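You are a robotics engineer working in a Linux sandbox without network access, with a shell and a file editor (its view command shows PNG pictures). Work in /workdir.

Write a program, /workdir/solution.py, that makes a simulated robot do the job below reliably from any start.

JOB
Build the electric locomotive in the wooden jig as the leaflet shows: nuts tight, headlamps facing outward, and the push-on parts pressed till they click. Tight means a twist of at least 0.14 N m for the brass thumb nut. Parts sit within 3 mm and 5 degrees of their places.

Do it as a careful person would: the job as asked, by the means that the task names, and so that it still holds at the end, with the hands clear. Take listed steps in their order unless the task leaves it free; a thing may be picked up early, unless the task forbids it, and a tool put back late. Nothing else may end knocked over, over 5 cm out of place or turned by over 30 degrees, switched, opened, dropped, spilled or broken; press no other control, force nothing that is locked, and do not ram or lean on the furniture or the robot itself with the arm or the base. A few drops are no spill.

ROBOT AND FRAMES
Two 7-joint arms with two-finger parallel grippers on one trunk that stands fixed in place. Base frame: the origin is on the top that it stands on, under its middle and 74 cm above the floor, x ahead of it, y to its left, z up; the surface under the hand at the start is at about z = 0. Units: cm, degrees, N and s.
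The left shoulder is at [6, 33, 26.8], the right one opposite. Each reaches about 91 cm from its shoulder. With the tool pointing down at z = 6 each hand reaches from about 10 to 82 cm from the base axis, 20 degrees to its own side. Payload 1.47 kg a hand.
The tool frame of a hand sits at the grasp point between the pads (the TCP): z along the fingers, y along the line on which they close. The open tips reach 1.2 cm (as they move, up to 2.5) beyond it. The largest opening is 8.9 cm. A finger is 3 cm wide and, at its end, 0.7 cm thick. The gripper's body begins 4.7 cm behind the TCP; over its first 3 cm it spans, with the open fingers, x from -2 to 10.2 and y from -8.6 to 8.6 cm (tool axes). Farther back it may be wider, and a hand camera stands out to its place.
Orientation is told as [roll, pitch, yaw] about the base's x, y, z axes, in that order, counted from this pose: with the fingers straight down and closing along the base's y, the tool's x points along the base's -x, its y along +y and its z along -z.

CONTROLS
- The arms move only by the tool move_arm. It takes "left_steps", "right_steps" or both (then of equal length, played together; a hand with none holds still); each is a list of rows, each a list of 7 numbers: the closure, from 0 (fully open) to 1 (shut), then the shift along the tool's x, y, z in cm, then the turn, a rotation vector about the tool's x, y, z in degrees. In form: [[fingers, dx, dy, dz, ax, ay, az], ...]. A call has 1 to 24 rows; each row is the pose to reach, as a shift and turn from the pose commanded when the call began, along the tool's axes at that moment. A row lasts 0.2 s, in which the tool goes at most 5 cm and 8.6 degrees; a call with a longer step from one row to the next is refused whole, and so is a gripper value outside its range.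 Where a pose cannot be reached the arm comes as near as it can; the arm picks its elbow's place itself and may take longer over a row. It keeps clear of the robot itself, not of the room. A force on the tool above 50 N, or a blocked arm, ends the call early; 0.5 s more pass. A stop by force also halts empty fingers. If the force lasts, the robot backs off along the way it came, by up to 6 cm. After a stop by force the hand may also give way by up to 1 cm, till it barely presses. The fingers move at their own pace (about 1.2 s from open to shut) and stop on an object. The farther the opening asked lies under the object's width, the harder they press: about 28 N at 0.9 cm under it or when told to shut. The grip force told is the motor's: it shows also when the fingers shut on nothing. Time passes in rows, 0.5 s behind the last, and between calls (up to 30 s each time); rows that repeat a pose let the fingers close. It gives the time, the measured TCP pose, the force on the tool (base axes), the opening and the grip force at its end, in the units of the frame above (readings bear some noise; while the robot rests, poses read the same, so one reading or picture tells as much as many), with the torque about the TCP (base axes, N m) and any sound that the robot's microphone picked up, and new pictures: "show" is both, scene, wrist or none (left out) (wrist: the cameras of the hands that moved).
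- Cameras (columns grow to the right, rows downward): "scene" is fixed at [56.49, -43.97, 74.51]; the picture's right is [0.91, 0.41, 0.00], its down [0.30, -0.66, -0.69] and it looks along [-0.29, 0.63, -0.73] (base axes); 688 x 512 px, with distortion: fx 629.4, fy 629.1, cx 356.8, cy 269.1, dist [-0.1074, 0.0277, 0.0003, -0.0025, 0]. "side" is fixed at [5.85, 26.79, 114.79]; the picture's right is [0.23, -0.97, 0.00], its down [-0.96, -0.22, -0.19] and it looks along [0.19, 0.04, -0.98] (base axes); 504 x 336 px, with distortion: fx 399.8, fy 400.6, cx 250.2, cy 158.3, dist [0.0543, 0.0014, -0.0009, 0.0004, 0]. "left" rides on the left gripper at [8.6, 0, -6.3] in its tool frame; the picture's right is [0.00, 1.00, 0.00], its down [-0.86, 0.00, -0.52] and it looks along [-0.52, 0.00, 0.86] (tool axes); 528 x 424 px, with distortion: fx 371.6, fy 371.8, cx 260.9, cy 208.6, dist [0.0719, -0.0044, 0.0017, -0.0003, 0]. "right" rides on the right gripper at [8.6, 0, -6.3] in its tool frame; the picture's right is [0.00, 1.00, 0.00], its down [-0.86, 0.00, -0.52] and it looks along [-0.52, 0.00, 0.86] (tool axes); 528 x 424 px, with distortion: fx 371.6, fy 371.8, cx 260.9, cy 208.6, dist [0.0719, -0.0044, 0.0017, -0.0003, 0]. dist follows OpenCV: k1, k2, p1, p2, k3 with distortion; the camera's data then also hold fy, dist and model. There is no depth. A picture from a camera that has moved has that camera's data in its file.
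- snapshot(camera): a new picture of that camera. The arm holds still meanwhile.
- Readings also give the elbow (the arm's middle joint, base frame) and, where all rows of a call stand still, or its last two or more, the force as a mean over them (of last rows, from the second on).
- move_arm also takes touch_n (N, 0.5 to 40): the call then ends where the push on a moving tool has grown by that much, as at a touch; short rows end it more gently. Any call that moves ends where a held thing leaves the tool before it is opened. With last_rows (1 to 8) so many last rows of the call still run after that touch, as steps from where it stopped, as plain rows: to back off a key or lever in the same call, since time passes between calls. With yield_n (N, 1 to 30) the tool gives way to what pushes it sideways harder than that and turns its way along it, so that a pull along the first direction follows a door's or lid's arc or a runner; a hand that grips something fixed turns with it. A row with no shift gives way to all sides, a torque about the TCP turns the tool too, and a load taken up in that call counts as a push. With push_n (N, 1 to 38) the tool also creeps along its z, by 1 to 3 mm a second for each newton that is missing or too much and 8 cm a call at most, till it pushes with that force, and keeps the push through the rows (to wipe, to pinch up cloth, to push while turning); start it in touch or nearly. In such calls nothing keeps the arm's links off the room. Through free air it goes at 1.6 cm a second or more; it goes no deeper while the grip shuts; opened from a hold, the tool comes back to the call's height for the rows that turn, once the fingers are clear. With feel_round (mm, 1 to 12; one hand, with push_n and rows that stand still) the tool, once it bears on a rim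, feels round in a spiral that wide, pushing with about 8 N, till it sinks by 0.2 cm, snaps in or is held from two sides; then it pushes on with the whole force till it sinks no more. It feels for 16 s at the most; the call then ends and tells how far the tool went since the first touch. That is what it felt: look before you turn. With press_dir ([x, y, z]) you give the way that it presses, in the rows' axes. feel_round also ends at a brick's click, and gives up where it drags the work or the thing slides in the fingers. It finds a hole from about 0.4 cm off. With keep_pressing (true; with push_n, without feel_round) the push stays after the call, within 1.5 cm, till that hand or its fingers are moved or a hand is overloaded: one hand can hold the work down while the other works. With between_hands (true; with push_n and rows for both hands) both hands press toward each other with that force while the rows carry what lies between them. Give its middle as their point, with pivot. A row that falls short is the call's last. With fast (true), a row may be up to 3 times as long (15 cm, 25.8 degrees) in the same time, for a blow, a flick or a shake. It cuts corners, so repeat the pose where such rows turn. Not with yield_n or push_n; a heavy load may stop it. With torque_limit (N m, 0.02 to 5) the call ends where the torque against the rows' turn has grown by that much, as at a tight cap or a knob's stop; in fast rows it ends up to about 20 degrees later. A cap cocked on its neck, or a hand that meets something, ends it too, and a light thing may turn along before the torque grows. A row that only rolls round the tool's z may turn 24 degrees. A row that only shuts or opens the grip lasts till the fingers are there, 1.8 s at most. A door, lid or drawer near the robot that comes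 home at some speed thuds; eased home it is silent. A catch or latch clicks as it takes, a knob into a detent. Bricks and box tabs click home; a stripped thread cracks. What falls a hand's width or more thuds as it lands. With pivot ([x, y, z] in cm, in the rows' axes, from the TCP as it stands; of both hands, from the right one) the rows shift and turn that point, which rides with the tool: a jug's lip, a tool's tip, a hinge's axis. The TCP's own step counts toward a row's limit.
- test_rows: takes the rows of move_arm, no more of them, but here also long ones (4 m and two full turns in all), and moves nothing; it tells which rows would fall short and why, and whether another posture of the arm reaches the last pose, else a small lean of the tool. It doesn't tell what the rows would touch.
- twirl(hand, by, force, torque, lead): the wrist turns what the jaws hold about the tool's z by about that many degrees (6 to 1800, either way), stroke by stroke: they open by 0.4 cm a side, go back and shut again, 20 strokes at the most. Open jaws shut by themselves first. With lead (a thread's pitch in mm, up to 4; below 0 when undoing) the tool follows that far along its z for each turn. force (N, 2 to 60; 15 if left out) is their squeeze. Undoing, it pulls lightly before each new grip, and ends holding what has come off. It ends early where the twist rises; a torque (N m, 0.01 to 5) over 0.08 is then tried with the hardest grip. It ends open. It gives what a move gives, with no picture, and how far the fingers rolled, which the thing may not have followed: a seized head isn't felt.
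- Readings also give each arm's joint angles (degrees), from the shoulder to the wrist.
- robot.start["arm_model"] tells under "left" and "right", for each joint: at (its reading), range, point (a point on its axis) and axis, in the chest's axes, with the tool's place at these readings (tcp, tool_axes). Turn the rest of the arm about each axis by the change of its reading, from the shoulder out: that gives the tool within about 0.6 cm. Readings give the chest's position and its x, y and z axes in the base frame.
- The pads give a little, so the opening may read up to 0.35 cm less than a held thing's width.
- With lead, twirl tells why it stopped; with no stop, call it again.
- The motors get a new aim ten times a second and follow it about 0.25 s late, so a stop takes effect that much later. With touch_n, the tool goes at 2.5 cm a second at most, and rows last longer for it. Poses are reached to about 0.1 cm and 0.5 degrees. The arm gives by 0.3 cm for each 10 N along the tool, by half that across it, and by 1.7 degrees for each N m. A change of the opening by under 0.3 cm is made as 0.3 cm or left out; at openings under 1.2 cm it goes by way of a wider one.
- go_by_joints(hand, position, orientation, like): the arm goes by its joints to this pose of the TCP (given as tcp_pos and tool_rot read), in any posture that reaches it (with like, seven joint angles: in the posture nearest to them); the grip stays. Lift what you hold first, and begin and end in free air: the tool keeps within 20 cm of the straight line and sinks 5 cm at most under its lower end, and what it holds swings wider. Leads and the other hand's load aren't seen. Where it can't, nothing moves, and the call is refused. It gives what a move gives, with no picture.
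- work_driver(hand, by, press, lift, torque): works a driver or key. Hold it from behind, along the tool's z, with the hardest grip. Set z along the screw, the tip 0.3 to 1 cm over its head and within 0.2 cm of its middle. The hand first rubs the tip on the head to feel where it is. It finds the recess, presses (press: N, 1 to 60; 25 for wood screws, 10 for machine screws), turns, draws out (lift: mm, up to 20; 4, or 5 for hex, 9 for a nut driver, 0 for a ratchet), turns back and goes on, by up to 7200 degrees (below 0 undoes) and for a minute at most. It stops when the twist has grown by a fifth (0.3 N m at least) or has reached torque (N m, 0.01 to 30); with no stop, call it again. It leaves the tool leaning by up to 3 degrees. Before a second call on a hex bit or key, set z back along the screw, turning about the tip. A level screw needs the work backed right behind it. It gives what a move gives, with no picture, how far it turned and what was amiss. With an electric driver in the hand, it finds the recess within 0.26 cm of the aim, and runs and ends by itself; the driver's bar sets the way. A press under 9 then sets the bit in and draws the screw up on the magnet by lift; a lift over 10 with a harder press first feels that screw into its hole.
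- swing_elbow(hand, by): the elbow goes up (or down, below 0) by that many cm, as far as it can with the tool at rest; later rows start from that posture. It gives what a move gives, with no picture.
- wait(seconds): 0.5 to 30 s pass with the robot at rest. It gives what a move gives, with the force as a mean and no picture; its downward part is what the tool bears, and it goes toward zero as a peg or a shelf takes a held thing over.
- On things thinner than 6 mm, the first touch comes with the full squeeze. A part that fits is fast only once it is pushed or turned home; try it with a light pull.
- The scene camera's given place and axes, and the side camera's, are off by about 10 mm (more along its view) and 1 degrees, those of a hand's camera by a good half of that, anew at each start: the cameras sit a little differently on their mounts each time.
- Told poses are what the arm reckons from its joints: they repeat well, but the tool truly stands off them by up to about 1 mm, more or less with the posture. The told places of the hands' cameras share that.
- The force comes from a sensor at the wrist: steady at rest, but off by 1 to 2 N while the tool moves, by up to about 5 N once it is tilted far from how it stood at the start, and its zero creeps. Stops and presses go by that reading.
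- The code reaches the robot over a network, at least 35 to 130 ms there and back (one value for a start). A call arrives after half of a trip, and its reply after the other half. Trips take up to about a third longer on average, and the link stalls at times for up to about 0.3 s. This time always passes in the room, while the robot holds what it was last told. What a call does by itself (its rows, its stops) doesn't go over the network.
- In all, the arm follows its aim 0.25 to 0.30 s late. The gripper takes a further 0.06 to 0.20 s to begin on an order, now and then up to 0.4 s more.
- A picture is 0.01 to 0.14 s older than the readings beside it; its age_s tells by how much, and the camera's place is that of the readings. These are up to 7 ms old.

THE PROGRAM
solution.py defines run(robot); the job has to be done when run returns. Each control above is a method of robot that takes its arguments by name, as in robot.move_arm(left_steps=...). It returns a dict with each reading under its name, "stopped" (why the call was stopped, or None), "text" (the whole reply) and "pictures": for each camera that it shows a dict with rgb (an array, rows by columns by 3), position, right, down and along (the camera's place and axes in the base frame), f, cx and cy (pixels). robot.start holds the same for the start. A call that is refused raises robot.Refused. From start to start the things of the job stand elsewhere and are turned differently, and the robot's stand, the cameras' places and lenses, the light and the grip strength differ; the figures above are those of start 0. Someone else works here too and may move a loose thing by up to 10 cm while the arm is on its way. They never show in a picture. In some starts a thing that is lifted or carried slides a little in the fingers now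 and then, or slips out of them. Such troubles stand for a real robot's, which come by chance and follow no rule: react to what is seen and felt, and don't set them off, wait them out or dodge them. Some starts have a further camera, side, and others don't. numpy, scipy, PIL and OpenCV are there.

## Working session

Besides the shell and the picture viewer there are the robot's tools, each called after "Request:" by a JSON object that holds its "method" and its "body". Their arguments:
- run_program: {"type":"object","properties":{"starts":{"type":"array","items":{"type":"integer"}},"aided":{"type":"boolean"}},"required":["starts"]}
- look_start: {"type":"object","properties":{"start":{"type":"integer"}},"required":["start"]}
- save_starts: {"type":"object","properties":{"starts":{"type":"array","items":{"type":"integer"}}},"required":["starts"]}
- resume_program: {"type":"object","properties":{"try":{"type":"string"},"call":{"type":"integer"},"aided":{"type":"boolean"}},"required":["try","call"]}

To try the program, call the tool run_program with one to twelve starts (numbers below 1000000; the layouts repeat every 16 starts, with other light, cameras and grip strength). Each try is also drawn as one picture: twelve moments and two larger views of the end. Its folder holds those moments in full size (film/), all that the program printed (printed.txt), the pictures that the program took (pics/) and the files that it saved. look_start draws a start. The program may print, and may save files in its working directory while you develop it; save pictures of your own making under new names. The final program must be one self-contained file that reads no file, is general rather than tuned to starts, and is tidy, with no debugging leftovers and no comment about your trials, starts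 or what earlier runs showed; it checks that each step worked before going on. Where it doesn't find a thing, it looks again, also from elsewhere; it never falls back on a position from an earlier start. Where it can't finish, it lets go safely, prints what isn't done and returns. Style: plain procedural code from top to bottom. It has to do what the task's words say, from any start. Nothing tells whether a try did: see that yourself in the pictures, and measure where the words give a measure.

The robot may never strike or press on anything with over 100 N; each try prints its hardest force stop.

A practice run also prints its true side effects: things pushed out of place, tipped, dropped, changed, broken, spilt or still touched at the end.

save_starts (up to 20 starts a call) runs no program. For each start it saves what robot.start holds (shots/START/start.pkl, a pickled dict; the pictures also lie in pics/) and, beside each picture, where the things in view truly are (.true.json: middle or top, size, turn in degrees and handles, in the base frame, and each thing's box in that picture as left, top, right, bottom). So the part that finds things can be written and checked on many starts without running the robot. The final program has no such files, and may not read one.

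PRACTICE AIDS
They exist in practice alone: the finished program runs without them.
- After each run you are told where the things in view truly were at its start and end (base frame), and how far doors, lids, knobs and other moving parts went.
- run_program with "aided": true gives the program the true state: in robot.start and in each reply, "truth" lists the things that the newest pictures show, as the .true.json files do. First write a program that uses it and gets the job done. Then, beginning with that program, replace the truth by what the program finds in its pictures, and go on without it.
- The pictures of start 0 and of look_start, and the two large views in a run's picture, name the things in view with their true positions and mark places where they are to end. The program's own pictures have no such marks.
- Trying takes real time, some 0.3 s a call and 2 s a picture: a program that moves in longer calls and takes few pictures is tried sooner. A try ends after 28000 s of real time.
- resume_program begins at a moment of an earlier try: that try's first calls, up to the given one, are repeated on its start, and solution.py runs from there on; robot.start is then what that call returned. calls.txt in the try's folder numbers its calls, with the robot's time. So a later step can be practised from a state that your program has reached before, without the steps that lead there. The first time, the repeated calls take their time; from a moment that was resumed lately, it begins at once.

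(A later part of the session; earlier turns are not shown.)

```bash
cd /workdir && cat src/a_base.py src/c_parts.py src/e_arm.py
```

```text
"""Builds the model locomotive of the leaflet in its wooden jig.

The hand cameras map the table and are calibrated on the jig. Every part is then located by fitting a
geometric model to the pictures, picked up, checked in the hand, put on by feel and checked in its seat.
Units are cm, degrees and N. A pose is a 4 x 4 matrix.
"""
from functools import cache

import cv2
import numpy as np
from scipy import ndimage
from scipy.optimize import minimize
from scipy.spatial.transform import Rotation

HANDS = ("left", "right")
DOWN = np.diag([-1.0, 1.0, -1.0])
UP = np.array([0.0, 0.0, 1.0])
inv = np.linalg.inv
norm = np.linalg.norm
state = {}


# ---------------------------------------------------------------- poses

def pose(position=(0, 0, 0), turn=(0, 0, 0)):
    """A pose from a position and a rotation vector."""
    T = np.eye(4)
    T[:3, :3] = Rotation.from_rotvec(turn, degrees=True).as_matrix()
    T[:3, 3] = position
    return T


def flat(x, y, z=0.0, yaw=0.0):
    return pose((x, y, z), (0, 0, yaw))


def raised(T, height):
    return flat(0, 0, height) @ T


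def tool(position, yaw, tilt=0.0):
    """A hand pose with the fingers down; a positive tilt leans the wrist away from the camera."""
    T = flat(*position, yaw) @ pose(turn=(0, tilt, 0))
    T[:3, :3] = T[:3, :3] @ DOWN
    return T


def apply(T, points):
    return np.asarray(points) @ T[:3, :3].T + T[:3, 3]


def gap(A, B):
    """Shift and rotation vector from pose A to pose B, in the axes of A."""
    D = inv(A) @ B
    return np.r_[D[:3, 3], Rotation.from_matrix(D[:3, :3]).as_rotvec(degrees=True)]


def yaw_of(T):
    """The turn about the vertical of a hand or of an upright part."""
    return np.degrees(np.arctan2(-T[..., 0, 1], T[..., 1, 1]))


def lean_of(T):
    return np.degrees(np.arccos(np.clip(T[2, 2], -1, 1)))


def wrap(angle, period=360):
    return (angle + period / 2) % period - period / 2


def unit(v):
    return v / (norm(v, axis=-1, keepdims=True) + 1e-12)


# ---------------------------------------------------------------- the parts
# Each stands upright on z = 0 with x along the locomotive; bonnet, coupling and lamp face +x.

def shape_finger():
    pad = arc(1.13, -0.45, 0.34, 0, 90, 4) + arc(-1.13, -0.45, 0.34, 90, 180, 4) + [(-1.46, -3.6), (1.46, -3.6)]
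    plate = arc(1.13, -0.37, 0.44, 0, 90, 4) + arc(-1.13, -0.37, 0.44, 90, 180, 4) + [(-1.56, -4.0), (1.56, -4.0)]
    return (bar("y", pad, 0, 0.22, "black") + bar("y", plate, 0.22, 0.71, "black")
            + box(-0.85, 0.85, 0.71, 1.34, -5.0, -1.15, "black"))


def shape_leaflet():
    return bar("y", [(0, 0), (18.3, 0), (18.3, 26.3), (14.0, 26.3)], -21.0, 21.0, "paper")


def shape_jig():
    cheek = [(1.25, 2.6), (1.88, 2.6), (1.88, 3.75), (1.55, 3.75), (1.25, 3.15)]
    stop = [(8.45, 2.6), (9.08, 2.6), (9.08, 3.75), (8.75, 3.75), (8.45, 3.15)]
    return (box(-11.5, 11.5, -3.8, 3.8, 0, 1.2, "beech")
            + mirrored("x", box(6.2, 9.08, -1.88, 1.88, 1.2, 2.6, "beech") + bar("y", stop, -1.18, 1.18, "beech"))
            + mirrored("xy", bar("x", cheek, 6.2, 8.22, "beech") + rod("z", 10.4, 2.7, 0.38, 1.25, 1.25, "steel")))


def shape_chassis():
    inner = [(1.4, 0.75), (3.36, 0.75), (3.36, 2.15), (3.1, 2.8), (1.4, 2.8)]
    outer = [(3.84, 0.75), (5.0, 0.75), (5.0, 2.8), (4.1, 2.8), (3.84, 2.15)]
    return (box(-5.0, 5.0, -0.9, 0.9, 0, 0.3, "grey") + box(-2.2, 2.2, -0.9, 0.9, 0.3, 1.2, "grey")
            + mirrored("y", box(-5.0, 5.0, 0.9, 1.2, 0, 0.75, "grey") + box(-1.4, 1.4, 0.9, 1.2, 0.75, 1.52, "grey"))
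            + mirrored("xy", bar("y", inner, 0.9, 1.2, "grey") + bar("y", outer, 0.9, 1.2, "grey"))
            + mirrored("x", box(5.0, 8.4, -1.2, 1.2, 0, 2.8, "grey") + box(2.2, 2.4, -0.9, 0.9, 0.3, 1.92, "grey")
                       + pin(6.4, 0, 0.25, 2.8, 5.5, "steel")))


def shape_wheelset():
    wheel = (rod("y", 0, 1.45, 1.45, 1.44, 1.52, "steel") + rod("y", 0, 1.45, 1.3, 1.52, 1.9, "steel")
             + rod("y", 0, 1.45, 1.12, 1.9, 1.9, "red") + rod("y", 0, 1.45, 0.78, 1.44, 1.25, "black", 0.3))
    return (mirrored("y", wheel) + rod("y", 0, 1.45, 0.2, -1.25, 1.25, "steel")
            + rod("y", 0, 1.45, 0.78, -0.25, 0.25, "brass"))


def shape_motor():
    can = [(0.85, 0.3), (0.85, 1.7), (0.6, 2.0), (-0.6, 2.0), (-0.85, 1.7), (-0.85, 0.3), (-0.6, 0), (0.6, 0)]
    end = (bar("x", can, 1.71, 1.99, "black") + rod("x", 0, 1.0, 0.1, 1.99, 2.9, "steel")
           + rod("x", 0, 1.0, 0.38, 2.9, 4.5, "brass"))
    return bar("x", can, -1.71, 1.71, "steel") + mirrored("x", end) + box(-0.9, 0.9, -0.35, 0.35, 2.0, 2.0, "brass")


def shape_footplate():
    end = (box(2.42, 10.0, -2.9, 2.9, 1.3, 1.6, "black") + rod("z", 6.4, 0, 0.31, 1.6, 1.6, "dark")
           + bar("y", [(3.3, 1.6), (3.66, 1.6), (3.5, 2.11), (3.41, 2.11)], -1.91, 1.91, "black")
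           + bar("y", [(8.52, 1.6), (8.85, 1.6), (8.66, 2.11), (8.55, 2.11)], -1.91, 1.91, "black")
           + box(9.7, 10.0, -2.9, 2.9, 0, 1.3, "red") + box(10.0, 11.3, -0.6, 0.6, 0.15, 0.48, "black")
           + pin(10.75, 0, 0.18, 0.48, 1.4, "steel"))
    side = (box(-2.42, 2.42, 1.01, 2.9, 1.3, 1.6, "black") + box(-9.7, 9.7, 2.7, 2.9, 0.7, 1.3, "black")
            + pin(0, 1.55, 0.18, 1.6, 2.25, "brass")
            + bar("x", [(2.2, 1.6), (2.53, 1.6), (2.41, 2.11), (2.3, 2.11)], -2.6, 2.6, "black"))
    buffer = rod("x", 2.05, 0.62, 0.17, 10.0, 10.55, "black") + rod("x", 2.05, 0.62, 0.41, 10.55, 10.74, "black")
    return mirrored("x", end) + mirrored("y", side) + mirrored("xy", buffer)


def shape_disc():
    return (rod("z", 0, 0, 1.7, 0, 1.4, "grey") + rod("z", 0, 0, 0.28, 1.4, 1.4, "dark")
            + rod("z", 0, 0, 0.28, -0.001, -0.001, "dark"))


def shape_nut():
    return (rod("z", 0, 0, 0.76, 0, 0.22, "brass") + rod("z", 0, 0, 1.1, 0.22, 1.1, "brass")
            + rod("z", 0, 0, 0.28, 1.1, 1.1, "dark") + rod("z", 0, 0, 0.28, -0.001, -0.001, "dark"))


def shape_board():
    pads = box(0.65, 0.85, 1.4, 1.82, 1.0, 1.0, "steel") + box(0.95, 1.15, 1.4, 1.82, 1.0, 1.0, "steel")
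    end = box(-1.3, 1.3, 1.05, 2.05, 0, 0.86, "black") + box(-0.4, 0.4, 1.29, 1.86, 1.0, 1.0, "black")
    return (box(-1.3, 1.3, -2.05, 2.05, 0.86, 1.0, "green") + mirrored("y", end) + mirrored("xy", pads)
            + pin(0, 0, 0.2, 1.0, 1.7, "brass"))


def shape_speaker():
    return (rod("z", 0, 0, 0.8, 0, 0.9, "steel") + rod("z", 0, 0, 1.1, 0.9, 1.4, "black")
            + rod("z", 0, 0, 1.1, 1.4, 1.4, "steel") + rod("z", 0, 0, 0.94, 1.4, 1.4, "black")
            + rod("z", 0, 0, 0.22, -0.001, -0.001, "dark"))


def shape_cab():
    def windows(axis, face, spans):
        return sum((bar(axis, rectangle(a, b, 3.5, 4.67), face, face, "dark") for a, b in spans), [])
    side = (box(-2.95, 2.95, 2.55, 2.8, 0, 2.72, "red") + box(-2.95, 2.95, 2.55, 2.8, 2.72, 5.2, "cream")
            + windows("y", 2.8, [(-2.5, -1.04), (-0.73, 0.73), (1.04, 2.5)]))
    end = (box(2.7, 2.95, -2.55, 2.55, 0, 2.72, "red") + box(2.7, 2.95, -2.55, 2.55, 2.72, 5.2, "cream")
           + windows("x", 2.95, [(-2.14, -0.25), (0.25, 2.14)]))
    return mirrored("y", side) + mirrored("x", end)


def shape_bonnet():
    shell = [(-2.2, 0), (2.2, 0)] + arc(1.5, 2.5, 0.7, 0, 90, 5) + arc(-1.5, 2.5, 0.7, 90, 180, 5)
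    return (bar("x", shell, -3.1, 3.1, "red") + pin(2.0, 0, 0.2, 3.2, 3.9, "brass")
            + bar("x", rectangle(-1.2, 1.2, 0.8, 2.6), 3.1, 3.1, "dark")
            + mirrored("y", bar("y", rectangle(-3.05, 3.05, 0.45, 0.75), 2.2, 2.2, "cream")))


def shape_coupling():
    return (box(-0.6, 0.6, -0.6, 0.6, 0, 1.5, "iron") + rod("z", 0, 0, 0.22, 1.5, 1.5, "dark")
            + box(0.6, 1.8, -0.19, 0.19, 0, 0.4, "iron") + box(1.43, 1.8, -0.19, 0.19, 0.4, 1.0, "iron")
            + box(1.15, 1.43, -0.19, 0.19, 0.7, 1.0, "iron"))


def shape_roof():
    vault = [(-2.9, 0.6), (2.9, 0.6), (2.9, 1.0), (2.1, 1.25), (0.9, 1.4), (-0.9, 1.4), (-2.1, 1.25), (-2.9, 1.0)]
    return (box(-2.65, 2.65, -2.5, 2.5, 0, 0.6, "grey") + bar("x", vault, -3.3, 3.3, "grey")
            + box(-2.0, 2.0, -1.4, 1.4, 1.2, 2.1, "grey") + mirrored("x", pin(1.1, 0, 0.2, 2.1, 2.7, "steel")))


def shape_pantograph():
    base = [(1.2, 0), (1.2, 0.76), (1.06, 0.9), (-1.06, 0.9), (-1.2, 0.76), (-1.2, 0)]
    arms = (wire((0.76, 1.0, 0.9), (2.17, 0.91, 1.56), "steel") + wire((2.17, 0.91, 1.56), (0, 0.59, 2.52), "steel")
            + wire((0.2, 1.39, 2.6), (0.2, 1.79, 2.32), "red"))
    end = wire((0.2, -1.39, 2.6), (0.2, 1.39, 2.6), "red") + wire((2.17, -0.91, 1.56), (2.17, 0.91, 1.56), "steel")
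    return (bar("x", base, -1.9, 1.9, "red") + mirrored("x", end + rod("z", 1.1, 0, 0.21, 0.9, 0.9, "dark"))
            + mirrored("xy", arms))


def shape_lamp():
    return (box(-0.58, 0.58, -0.58, 0.58, 0, 0.82, "black") + rod("x", 0, 1.4, 0.6, -0.44, 0.6, "black")
            + rod("x", 0, 1.4, 0.6, -0.44, -0.8, "black", 0.5) + rod("x", 0, 1.4, 0.65, 0.6, 0.7, "brass")
            + rod("x", 0, 1.4, 0.51, 0.7, 0.7, "cream") + rod("z", 0, 0, 0.22, -0.001, -0.001, "dark"))


# Lowest and highest brightness, yellowness and redness of each paint, against the table's wood.
PAINTS = dict(black=(-9, -0.25, -0.5, 0.25, -0.13, 0.1), iron=(-1.6, 0.15, -0.5, 0.15, -0.13, 0.06),
              grey=(-1.1, 9, -0.5, -0.06, -0.13, 0.05), steel=(-1.0, 9, -0.5, 0.15, -0.11, 0.07),
              brass=(-0.8, 9, 0.08, 9, -0.3, 0.06), red=(-9, 0.3, -9, 9, 0.06, 9), green=(-9, 0.3, -9, 9, -9, -0.15),
              cream=(-1.2, 9, -0.22, 0.15, -0.1, 0.15), dark=(-9, -0.1, -9, 9, -9, 9),
              beech=(-0.8, 0.4, -0.1, 0.25, 0.028, 0.2), paper=(-1.0, 9, -0.5, -0.08, -0.12, 0.06))
MODELS = {name[6:]: build_model(make(), 0.5 if name == "shape_leaflet" else 0.15)
          for name, make in list(globals().items()) if name.startswith("shape_")}


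def middle(kind, T):
    return apply(T, (MODELS[kind]["low"] + MODELS[kind]["high"]) / 2)


def extent(kind):
    return MODELS[kind]["high"] - MODELS[kind]["low"]


# ---------------------------------------------------------------- the arms

WIDEST = 8.89
STRAIGHT = (34, 0)  # the angles at which the elbow and the wrist are straight


class Trouble(Exception):
    """A step did not go as planned."""


class Refusal(Trouble):
    """The robot would not make a move."""


def command(name, **arguments):
    try:
        reply = getattr(state["robot"], name)(**arguments)
    except state["robot"].Refused as refusal:
        raise Refusal(f"{name} was refused: {refusal}")
    if "left_tcp_pos" in reply:
        state["reading"] = reply
    state["clicked"] |= "snap" in str(reply.get("heard"))
    if state["held"] and "left the tool" in str(reply.get("stopped")):
        raise Trouble(f"the {state['held']['thing']['kind']} slipped out of the fingers")
    return reply


def reading(hand, name):
    return np.array(state["reading"][f"{hand}_{name}"], float)


def hand_pose(hand):
    T = pose(reading(hand, "tcp_pos"))
    T[:3, :3] = Rotation.from_euler("xyz", reading(hand, "tool_rot"), degrees=True).as_matrix() @ DOWN
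    return T


def side_of(hand):
    return 1 if hand == "left" else -1


def other(hand):
    return HANDS[hand == "left"]


def shoulder(hand):
    return np.add(state["arms"][hand]["point"][0], state["chest"])


def forward(hand, angles):
    """For rows of joint angles: the tool's poses, and a point and the axis of each joint."""
    arm = state["arms"][hand]
    turns = np.radians(np.atleast_2d(angles) - arm["at"])[..., None, None]
    T, points, axes = pose(state["chest"]), [], []
    for joint, (point, axis) in enumerate(zip(np.array(arm["point"]), unit(np.array(arm["axis"])))):
        K = np.cross(np.eye(3), axis)
        step = np.tile(np.eye(4), (len(turns), 1, 1))
        step[:, :3, :3] += np.sin(turns[:, joint]) * K + (1 - np.cos(turns[:, joint])) * (K @ K)
        step[:, :3, 3] = point - step[:, :3, :3] @ point
        T = T @ step
        points.append(T[:, :3, :3] @ point + T[:, :3, 3])
        axes.append(T[:, :3, :3] @ axis)
    grasp = pose(arm["tcp"])
    grasp[:3, :3] = np.transpose(arm["tool_axes"])
    return T @ grasp, np.stack(points, 1), np.stack(axes, 1)


def inverse(hand, poses, near=None, margin=5):
    """Joint angles with the elbow up for tool poses, and the strain of each posture (infinite if out of reach)."""
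    poses = np.reshape(poses, (-1, 4, 4))
    low, high = np.transpose(state["arms"][hand]["range"])
    low[[3, 5]] = STRAIGHT
    wrist = poses[:, :3, 3] - 25 * poses[:, :3, 2] - shoulder(hand)
    bearing, radius = np.degrees(np.arctan2(wrist[:, 1], wrist[:, 0])), norm(wrist[:, :2], axis=1)
    q = np.zeros((len(poses), 7))
    q[:, 0] = -side_of(hand) * bearing
    q[:, 1] = np.interp(radius, [20, 45, 70], [-50, 0, 55])
    q[:, 3] = np.interp(radius, [20, 45, 70], [165, 125, 55])
    q[:, 5] = 180 - q[:, 1] - q[:, 3]
    q[:, 6] = side_of(hand) * wrap(yaw_of(poses) - bearing - 180)
    if near is not None:
        q[:] = near
    for _ in range(22):
        T, points, axes = forward(hand, q)
        twist = Rotation.from_matrix(poses[:, :3, :3] @ T[:, :3, :3].transpose(0, 2, 1)).as_rotvec()
        error = np.c_[poses[:, :3, 3] - T[:, :3, 3], 30 * twist]
        J = np.concatenate([np.cross(axes, T[:, None, :3, 3] - points), 30 * axes], 2)
        excess = np.radians(q - np.clip(q, low + 20, high - 20))
        spring = np.where(excess != 0, 0.3, 0.0)
        pull = spring * excess
        spring[:, 2] += 0.02
        pull[:, 2] += 0.02 * np.radians(q[:, 2])
        damped = J @ J.transpose(0, 2, 1) + (spring + 0.05)[:, :, None] * np.eye(7)
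        step = np.degrees(np.linalg.solve(damped, J @ error[..., None] - pull[..., None])[..., 0])
        q = np.clip(q + step * np.minimum(1, 20 / (np.abs(step).max(1, keepdims=True) + 1e-9)), low + 3, high - 3)
    spare = np.minimum(q - low, high - q)
    strain = (np.clip(1 - spare / 35, 0, None) ** 2).sum(1) * 3 + (q[:, 2] / 40) ** 2 + (q[:, 4] / 90) ** 2
    usual = (np.abs(q[:, 2]) < 50) | (near is not None)
    return q, np.where((norm(error, axis=1) < 0.1) & (spare.min(1) > margin) & usual, strain, np.inf)


def glide(hand, goal, step=4.5, hold=0, **options):
    """Moves the tool in a straight line; options go to move_arm."""
    way = gap(hand_pose(hand), goal)
    way[3:] *= norm(way[3:]) > 0.45
    count = int(max(1, np.ceil(norm(way[:3]) / step), np.ceil(norm(way[3:]) / 8)))
    if count + hold > 24:
        reply = glide(hand, hand_pose(hand) @ pose(way[:3] / 2, way[3:] / 2), step, **options)
        return reply if reply["stopped"] else glide(hand, goal, step, hold, **options)
    rows = [[state["closure"][hand], *(way * min(k / count, 1)).tolist()] for k in range(1, count + hold + 1)]
    return command("move_arm", **{hand + "_steps": rows}, **options)


def stand_still(hand, rows, **options):
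    return command("move_arm", **{hand + "_steps": [[state["closure"][hand], 0, 0, 0, 0, 0, 0]] * rows}, **options)


def set_fingers(hand, opening):
    state["closure"][hand] = float(np.clip(1 - opening / WIDEST, 0, 1))
    stand_still(hand, 2)


def opening_of(hand):
    return float(reading(hand, "opening"))


def look(hand):
    command("wait", seconds=0.5)
    return make_view(hand, command("snapshot", camera=hand)["pictures"][hand], opening_of(hand))
```

```bash
cd /workdir && cat src/k_plan.py
```

```text
# ---------------------------------------------------------------- choosing hand, grip and way

# The pairs of faces by which each part can be held: the axis across them, the two ends of the part along that
# axis, and the span of the faces sideways and upward.
FACES = dict(
    chassis=[("y", -1.2, 1.2, -2.5, 2.5, 0, 1.6), ("x", 1.4, 8.4, -1.2, 1.2, 1.6, 2.8)],
    wheelset=[("y", -1.9, 1.9, -0.9, 0.9, 0.55, 2.35), ("x", -1.45, 1.45, 1.5, 1.5, 1.3, 1.6),
              ("x", -1.45, 1.45, -1.5, -1.5, 1.3, 1.6)],
    motor=[("y", -0.85, 0.85, -1.7, 1.7, 0.3, 1.7), ("x", -1.99, 1.99, -0.8, 0.8, 0.1, 1.9)],
    footplate=[("y", -2.9, 2.9, -3, 3, 0.5, 1.4)],
    disc=[("y", -1.7, 1.7, 0, 0, 0, 1.4)],
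    nut=[("y", -1.1, 1.1, 0, 0, 0.22, 1.1)],
    board=[("x", -1.3, 1.3, -2, 2, 0, 1.0), ("y", -2.05, 2.05, -1.3, 1.3, 0, 1.0)],
    speaker=[("y", -1.1, 1.1, 0, 0, 0.9, 1.4)],
    cab=[("y", -2.8, 2.8, -2.5, 2.5, 2, 5.2), ("x", -2.95, 2.95, -2.5, 2.5, 2, 5.2)],
    bonnet=[("y", -2.2, 2.2, -2.5, 2.5, 0.5, 2.45), ("x", -3.1, 3.1, -2, 2, 0.5, 3.0)],
    coupling=[("y", -0.6, 0.6, -0.6, 0.6, 0, 1.5), ("x", -0.6, 1.8, 0, 0, 0, 1.0), ("y", -0.19, 0.19, 1.0, 1.8, 0, 1.0)],
    roof=[("y", -1.4, 1.4, -2, 2, 1.45, 2.1), ("x", -2.0, 2.0, -1.2, 1.2, 1.45, 2.1), ("x", -3.3, 3.3, -2, 2, 0.6, 1.25)],
    pantograph=[("y", -1.2, 1.2, 0.5, 1.9, 0, 0.8), ("y", -1.2, 1.2, -1.9, -0.5, 0, 0.8),
                ("x", -2.23, 2.23, -0.9, 0.9, 1.5, 1.6)],
    lamp=[("y", -0.6, 0.6, -0.5, 0.5, 0, 1.5), ("x", -0.8, 0.7, -0.25, 0.25, 1.15, 1.65), ("z", 0, 2.0, -0.5, 0.5, 0, 0)])
# The grips that leave room in the seat: the number of the pair of faces, the offset and the height of the fingertips.
FITTING = dict(chassis=[(0, 0, 0.35)], wheelset=[(0, 0, 0.7)], motor=[(0, 0, 1.05)], footplate=[(0, 0, 0.35)],
               disc=[(0, 0, 0.55)], nut=[(0, 0, 0.3)], board=[(0, 0, 0.3)], speaker=[(0, 0, 0.5)],
               cab=[(0, 0, 3.0), (1, 0, 3.0)], bonnet=[(0, 0, 1.0)], coupling=[(0, 1.0, 0.35)],
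               roof=[(0, 0, 1.5)], pantograph=[(0, 2.05, 0.2)], lamp=[(0, 0, 0.25)])
GRIP = np.dtype([("tool", float, (4, 4)), ("width", float), ("penalty", float), ("group", int), ("fitting", bool)])
LEANS = (0, 10, 20, 30, 40, 50, 60, 75, 90, 105, 120, 130, 140, 150, 165, 180)
# How the hand may lean: along the faces and, for a part at the limit of reach, a little across them.
APPROACHES = ([(lean, 0) for lean in LEANS] + [(-lean, 0) for lean in LEANS[1:-1]]
              + [(lean, askew) for lean in (-20, -10, 0, 10, 20) for askew in (-9, 9)])


def tip_places(faces, corners, lean):
    """Places of the fingertips on a pair of faces, with penalties."""
    back = np.array([np.sin(np.radians(lean)), np.cos(np.radians(lean))])
    aside = back[::-1] * [1, -1]
    low, high = np.array(faces[3::2]), np.array(faces[4::2])
    centre, margin = (low + high) / 2, 1.4 * np.abs(aside) + 0.1
    tucked_in = np.clip(centre - 0.7 * back, np.where(back > 0.01, corners.min(0) + margin, -np.inf),
                        np.where(back < -0.01, corners.max(0) - margin, np.inf))
    steps = lattice(np.arange(-2.4, 2.5, 0.3), np.arange(-1.2, 1.5, 0.3), [0])[:, :2]
    tips = np.vstack([tucked_in, centre + steps @ [aside, back]])
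    points = low + (high - low) * lattice(*[np.linspace(0.05, 0.95, 8)] * 2, [0])[:, :2] - tips[:, None]
    covered = (np.abs(points @ aside) < 1.3) & (points @ back > 0)
    whole = np.prod(np.maximum(high - low, 0.6))
    area = covered.mean(1) * whole
    off_centre = norm((points * covered[..., None]).sum(1) / (covered.sum(1)[:, None] + 1e-9) + tips - centre, axis=1)
    penalty = 3 * np.clip(1 - area / min(whole, 0.8), 0, 1) + off_centre + 0.4 * np.abs((tips - centre) @ aside)
    return [(tips[k], penalty[k]) for k in np.flatnonzero(area > min(0.3, 0.4 * whole))]


@cache
def grips_of(kind):
    """Poses of the tool in a part's axes, in groups of like direction."""
    model, found, group = MODELS[kind], [], 0
    for number, faces in enumerate(FACES[kind]):
        axis, near, far = faces[:3]
        width, reach = far - near, pose((0, 0, -tip_depth(far - near)))
        plane = pose((near + far) / 2 * (np.array(list("xyz")) == axis), dict(x=(0, 0, 90), y=(0, 0, 0), z=(90, 0, 0))[axis])
        corners = apply(inv(plane), np.vstack(model["corners"]))[:, ::2]
        for lean, askew in APPROACHES:
            places = [(tip, 1 + 0.7 * number + cost + abs(askew)) for tip, cost in tip_places(faces, corners, lean)]
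            places += [(tip, 0) for k, *tip in FITTING[kind] if k == number and lean == askew == 0]
            for flip in (0, 180):
                turned = pose(turn=(0, lean, 0)) @ tool((0, 0, 0), flip) @ reach
                tools = np.array([plane @ flat(x, 0, z) @ turned for (x, z), _ in places])
                clear = depths(model, carried(tools, body_points(width)[::3]).reshape(-1, 3)).reshape(len(tools), -1).min(1) > 0.5
                edge = carried(inv(tools), model["edge"][thinned(np.arange(len(model["edge"])), 600)])
                between = (np.abs(edge[..., 0]) < 1.7) & (edge[..., 2] < tip_depth(width))
                clear &= ~(between & (np.abs(np.abs(edge[..., 1]) - width / 2 - 1.2) < 1.1)).any(1)
                tools = tools @ inv(turned) @ pose(turn=(askew, 0, 0)) @ turned
                found += [(T, width, cost, group, cost == 0) for T, (_, cost), ok in zip(tools, places, clear) if ok]
                group += 1
    return np.array(found, GRIP)


def finger_room(poses, width, maps):
    """The room that the fingers have, opened a little or well beyond a width."""
    return np.array([hand_room(poses, finger_points(min(width + spare, WIDEST)), maps, -1) for spare in (0.6, 1.4)])


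def ground_clearance(poses, width):
    """How much lower a hand could be before its fingers or its body came too near the table."""
    x, y, z, height = np.moveaxis(poses[..., 2, :], -1, 0)
    tips = z * tip_depth(width) - 1.4 * np.abs(x) - (width / 2 + 1.4) * np.abs(y)
    return height + np.minimum(tips - 0.06, np.minimum(10.8 * x - 6.2 * z, -5.5 * x - 8.1 * z) - 0.5)


def off_the_table(places, grips):
    """For each place of a part and each grip: whether the hand leans no more than it can and stays off the table."""
    poses = places[:, None] @ grips["tool"]
    x, y, z = np.moveaxis(poses[..., 2, :3], -1, 0)
    return (z < -0.45) & (x > -0.68) & (np.abs(y) < 0.2) & (ground_clearance(poses, grips["width"]) > 0)


def hand_costs(places, grips, maps, seats=False):
    """For each place of a part and each grip: how cramped the hand is (infinite where it has no room)."""
    poses = places[:, None] @ grips["tool"]
    cost = np.where(off_the_table(places, grips) & (grips["fitting"] | (not seats)), 0.0, np.inf)
    for width in set(grips["width"]):
        chosen = np.isfinite(cost) & (grips["width"] == width)
        body = hand_room(poses[chosen], body_points(min(width + 1.0, WIDEST)), maps, 0.5)
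        fingers = np.ones((2, len(body))) if seats else finger_room(poses[chosen], width, maps)
        cramped = 0.6 * np.clip(2 - body, 0, 2) + 2 * np.clip(0.75 - fingers, 0, 1).sum(0) + np.abs(poses[chosen, 2, 0])
        cost[chosen] = np.where((body > 0.3) & (fingers[0] > 0), cramped + 8 * (fingers[0] < 0.2), np.inf)
    return cost


def grip_costs(places, grips, maps, seats=False):
    """For each place of a part, hand and grip: how awkward it is to hold the part there and to lift it."""
    poses, cost = places[:, None] @ grips["tool"], hand_costs(places, grips, maps, seats)
    costs = np.stack([cost, cost], 1)
    for k, hand in enumerate(HANDS):
        parked, angles = inverse(other(hand), parking(other(hand)))[0], np.zeros((*cost.shape, 7))
        costs[:, k][norm(poses[..., :3, 3] - 25 * poses[..., :3, 2] - shoulder(hand), axis=-1) > 72] = np.inf
        for height in (7.5, 0):
            chosen = np.isfinite(costs[:, k])
            if chosen.any():
                angles[chosen], strain = inverse(hand, raised(poses[chosen], height), None if height else angles[chosen], 7.5)
                clear = arm_room(hand, angles[chosen], maps, parked)
                costs[:, k][chosen] += np.where(clear > 0.3, 0.5 * strain + 0.3 * np.clip(3 - clear, 0, 3), np.inf)
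    return costs.reshape(len(places), 2 * len(grips))


def worth_trying(grips, starts, maps, rests=()):
    """The fitting grips and the best of each group for taking a part to some rests, or from one rest to another."""
    costs = [hand_costs(starts, grips, maps)]
    if rests:
        there = np.where(off_the_table(np.array(rests), grips), 0, np.inf)
        costs = [costs[0] + cost for cost in there] + [there[k] + there[:k] for k in range(len(rests))]
    costs, keep = np.vstack(costs) + grips["penalty"], grips["fitting"].copy()
    for group in set(grips["group"][np.isfinite(costs).any(0)]):
        own = np.where(grips["group"] == group, costs, np.inf)
        keep[own.argmin(1)[np.isfinite(own).any(1)]] = True
    return grips[keep]


def free_places(thing, rests, maps):
    """Poses on the table with room round them, well off the jig: near the part, between the arms and before each."""
    floor, kind = np.insert(GRID, 2, 0, -1), thing["kind"]
    taken = (maps[0][..., 0] > 0) | ~work_area() | (GRID[..., 0] < 4) | (fixed_room(floor) < 2) | by_the_jig(floor, 15, 7)
    distance = cv2.distanceTransform(np.uint8(~taken), cv2.DIST_L2, 5) * CELL - min(norm(extent(kind)[:2]) / 2, 6)
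    awkward = 5 * np.clip(5 - distance, 0, None) + 50 * np.clip(1.5 - distance, 0, None)
    awkward += 8 * np.clip(np.abs(from_the_shoulders() - 44) - 17, 0, None)
    spots = []
    for anchor in (middle(kind, thing["pose"])[:2], (40, 0), (20, 0), (40, 30), (40, -30), (25, 60), (25, -60)):
        spot = GRID.reshape(-1, 2)[(norm(GRID - anchor, axis=-1) + awkward).argmin()]
        if all(norm(spot - other_spot) > 6 for other_spot in spots):
            spots.append(spot)
    places = np.vstack([placements(spots, range(0, 360, 45), rest) for rest in rests])
    return places[hand_room(places, thinned(MODELS[kind]["skin"], 300), maps, -1) >= 1]


def ways_to_take(thing):
    """The poses in which to think of a part. A round one can be taken all round, or across where it leans."""
    kind, T = thing["kind"], thing["pose"]
    if kind not in ROUND:
        return T[None]
    return likenesses(kind, T @ flat(0, 0, 0, np.degrees(np.arctan2(-T[2, 1], -T[2, 0]))))[:12]


def set_down_as_it_is(kind, T):
    return resting(kind, gap(np.eye(4), T)[3:])


def setback_costs(thing, grips):
    """For each hand and grip: a penalty for the times that it went wrong with a part in this place."""
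    costs = np.zeros((2, len(grips)))
    for move in state["setbacks"]:
        if move["thing"]["kind"] == thing["kind"] and norm(move["start"][:3, 3] - thing["pose"][:3, 3]) < 2:
            costs[HANDS.index(move["hand"]), grips["group"] == move["group"]] += 3
    return costs.ravel()


def plan(thing, seats, direct=True):
    """The first move on the easiest way of a part to one of its seats, with stops on the table where needed or asked."""
    kind, maps, starts = thing["kind"], obstacles(thing), ways_to_take(thing)
    goals = np.vstack([likenesses(kind, seat) for seat in seats])
    seated = len(goals)
    grips = grips_of(kind)[grips_of(kind)["fitting"]]
    taking = grip_costs(starts, grips, maps) + setback_costs(thing, grips)
    leaving = grip_costs(goals, grips, maps, seats=True)
    if (taking.min(0) + leaving.min(0)).min() > 7 or not direct:
        lying = set_down_as_it_is(kind, starts[0])
        rests = [resting(kind, UPRIGHT[0])] + [lying] * int(lying[2, 2] < 0.9)
        rests += [resting(kind, turn) for turn in any_way_up(kind)[1:] if lying[2, 2] < -0.5 < pose(turn=turn)[2, 2]]
        grips = worth_trying(grips_of(kind), starts, maps, rests)
        penalty = np.tile(grips["penalty"], 2)
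        taking = grip_costs(starts, grips, maps) + penalty + setback_costs(thing, grips)
        leaving = grip_costs(goals, grips, maps, seats=True)
        stops = free_places(thing, rests, maps if direct else obstacles())
        at_stops = grip_costs(stops, grips, maps)
        at_stops += 0.02 * norm(stops[:, :2, 3] - starts[0, :2, 3], axis=1)[:, None]
        onward = np.full(len(stops), np.inf)
        for _ in range(4):
            onward = 5 + (at_stops + penalty + np.minimum(leaving.min(0), (at_stops + onward[:, None]).min(0, initial=np.inf))).min(1)
        leaving = np.vstack([leaving + (0 if direct else np.inf), at_stops + onward[:, None]])
        goals = np.vstack([goals, stops])
    total = taking.min(0) + leaving.min(0)
    best = total.argmin()
    grip, goal = grips[best % len(grips)], leaving[:, best].argmin()
    return dict(thing=thing, cost=total[best], hand=HANDS[best // len(grips)], grip=grip["tool"], width=grip["width"],
                group=grip["group"], start=starts[taking[:, best].argmin()], goal=goals[goal], seated=goal < seated)


def plan_finish(thing):
    """The best way to take hold of a part that has come to rest on its seat, so as to make it fast there."""
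    grips = grips_of(thing["kind"])[grips_of(thing["kind"])["fitting"]]
    starts = likenesses(thing["kind"], thing["pose"])
    costs = grip_costs(starts, grips, obstacles(thing), seats=True) + setback_costs(thing, grips)
    start, best = np.unravel_index(costs.argmin(), costs.shape)
    grip = grips[best % len(grips)]
    return dict(thing=thing, cost=costs.min(), hand=HANDS[best // len(grips)], grip=grip["tool"], width=grip["width"],
                group=grip["group"], start=starts[start], goal=starts[start], seated=True)


LEANING_HANDS = np.array([tool((0, 0, 0), 0, tilt) for tilt in range(-40, 61, 10)])


def releases(kind, grip):
    """The poses over the origin in which a held part can be let go, and what its lean and its fall cost in each."""
    poses, model = LEANING_HANDS @ inv(grip["tool"]), MODELS[kind]
    lowest = carried(poses, np.vstack(model["corners"]))[..., 2].min(1)
    fall = np.clip(lowest - ground_clearance(LEANING_HANDS, grip["width"]) + 0.1, 0, None)
    poses[:, :3, 3] -= np.c_[carried(poses, model["centre"][None])[:, 0, :2], lowest - fall]
    lean = np.degrees(np.arccos(attitude(kind, poses)[:, 2].clip(-1, 1)))
    return poses, np.where(fall < 1.2, 4 * fall + 0.1 * lean + 0.3 * np.clip(lean - 90, 0, None), np.inf)


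def pinch_at(points, x, tip, up):
    """Where pads with their tips at a place would meet some points: middle, width and penalty. None if they would not hold."""
    def within(points, margin):
        return (np.abs(points[:, 0] - x) < 1.5 - margin) & (points[:, 2] < tip - margin)
    held = within(points, 0)
    if not within(points, 0.3).any() or points[held, 2].min() < tip - 6:
        return None
    near, far = points[held, 1].min(), points[held, 1].max()
    passed = points[np.any([within(points - height * up, -0.15) for height in range(4)], 0), 1]
    a, b = (thinned(points[within(points, 0.25) & (np.abs(points[:, 1] - side) < 0.06), ::2], 30) for side in (near, far))
    if len(a) * len(b) == 0 or not 0.5 < far - near < WIDEST - 1 or np.ptp(passed) > far - near + 0.25:
        return None
    apart = norm(a[:, None] - b, axis=-1).min() / (far - near)
    shallow = sum(max(0, 0.6 - np.minimum(tip - side[:, 1], 1.5 - np.abs(side[:, 0] - x)).max()) for side in (a, b))
    lever = norm(a.mean(0) + b.mean(0)) / 2
    return ((near + far) / 2, far - near, 10 * apart + 6 * shallow + 0.6 * lever) if apart < 0.35 else None


def pinches(kind, T):
    """Grips with a level closing line for a part that lies in any way."""
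    model, found = MODELS[kind], []
    points = apply(T, np.vstack([thinned(model["skin"], 500), thinned(model["edge"], 700)]))
    square = np.degrees(np.arctan2(T[1, :3], T[0, :3])) + 90
    yaws = np.r_[square, square[2] + 90, square[0] + np.arange(15, 180, 30)]
    for group, (yaw, tilt, _) in enumerate(lattice(np.r_[yaws, yaws + 180], (-40, -20, 0, 20, 40, 58), [0])):
        frame = tool(apply(T, model["centre"]), yaw, tilt)
        local = apply(inv(frame), points)
        offsets = np.linspace(local[:, 0].min() - 0.3, local[:, 0].max() + 0.3, 9)
        for x, tip, _ in lattice(offsets, np.linspace(local[:, 2].min() + 0.5, local[:, 2].max() + 0.2, 7), [0]):
            if pinch := pinch_at(local, x, tip, frame[2, :3]):
                y, width, penalty = pinch
                found.append((inv(T) @ frame @ pose((x, y, tip - tip_depth(width))), round(width * 4) / 4, penalty, group, False))
    return np.array(found, GRIP)


def plan_pinch(thing):
    """The best way to pinch a part that lies awkwardly, so that it can be let go more upright on the table."""
    kind, maps, starts = thing["kind"], obstacles(thing), thing["pose"][None]
    grips = pinches(kind, thing["pose"])
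    grips = grips[off_the_table(starts, grips)[0]]
    if len(grips) == 0:
        return dict(thing=thing, cost=np.inf)
    grips["penalty"] += [releases(kind, grip)[1].min() for grip in grips]
    grips = worth_trying(grips, starts, maps)
    costs = np.r_[grip_costs(starts, grips, maps)[0] + np.tile(grips["penalty"], 2) + setback_costs(thing, grips), np.inf]
    if costs.min() == np.inf:
        return dict(thing=thing, cost=np.inf)
    grip = grips[costs.argmin() % len(grips)]
    return dict(thing=thing, cost=costs.min(), hand=HANDS[costs.argmin() // len(grips)], grip=grip["tool"],
                width=grip["width"], group=grip["group"], start=thing["pose"], goal=None)


def places_to_let_go(held):
    """Free places on the table for a held part, the easiest first."""
    thing, maps = dict(held["thing"], pose=held_pose()), obstacles()
    grips = np.array([(inv(held["grip"]), held["width"], 0, 0, False)], GRIP)
    poses, costs = releases(thing["kind"], grips[0])
    found = []
    for k in np.argsort(costs)[:4]:
        places = free_places(thing, [poses[k]], maps)
        awkward = grip_costs(places, grips, maps)[:, HANDS.index(held["hand"])]
        found += zip(costs[k] + awkward + 0.05 * norm(places[:, :2, 3] - thing["pose"][:2, 3], axis=1), places)
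    return [place for cost, place in sorted(found, key=lambda pair: pair[0]) if cost < np.inf]


def cost_of_taking(thing, *gone, planned=()):
    """The cost of the easiest grip on a loose part, with some things gone or more solids in their planned places."""
    maps, starts = obstacles(thing, *gone, planned=planned), ways_to_take(thing)
    grips = worth_trying(grips_of(thing["kind"]), starts, maps)
    return (grip_costs(starts, grips, maps) + np.tile(grips["penalty"], 2)).min()
```

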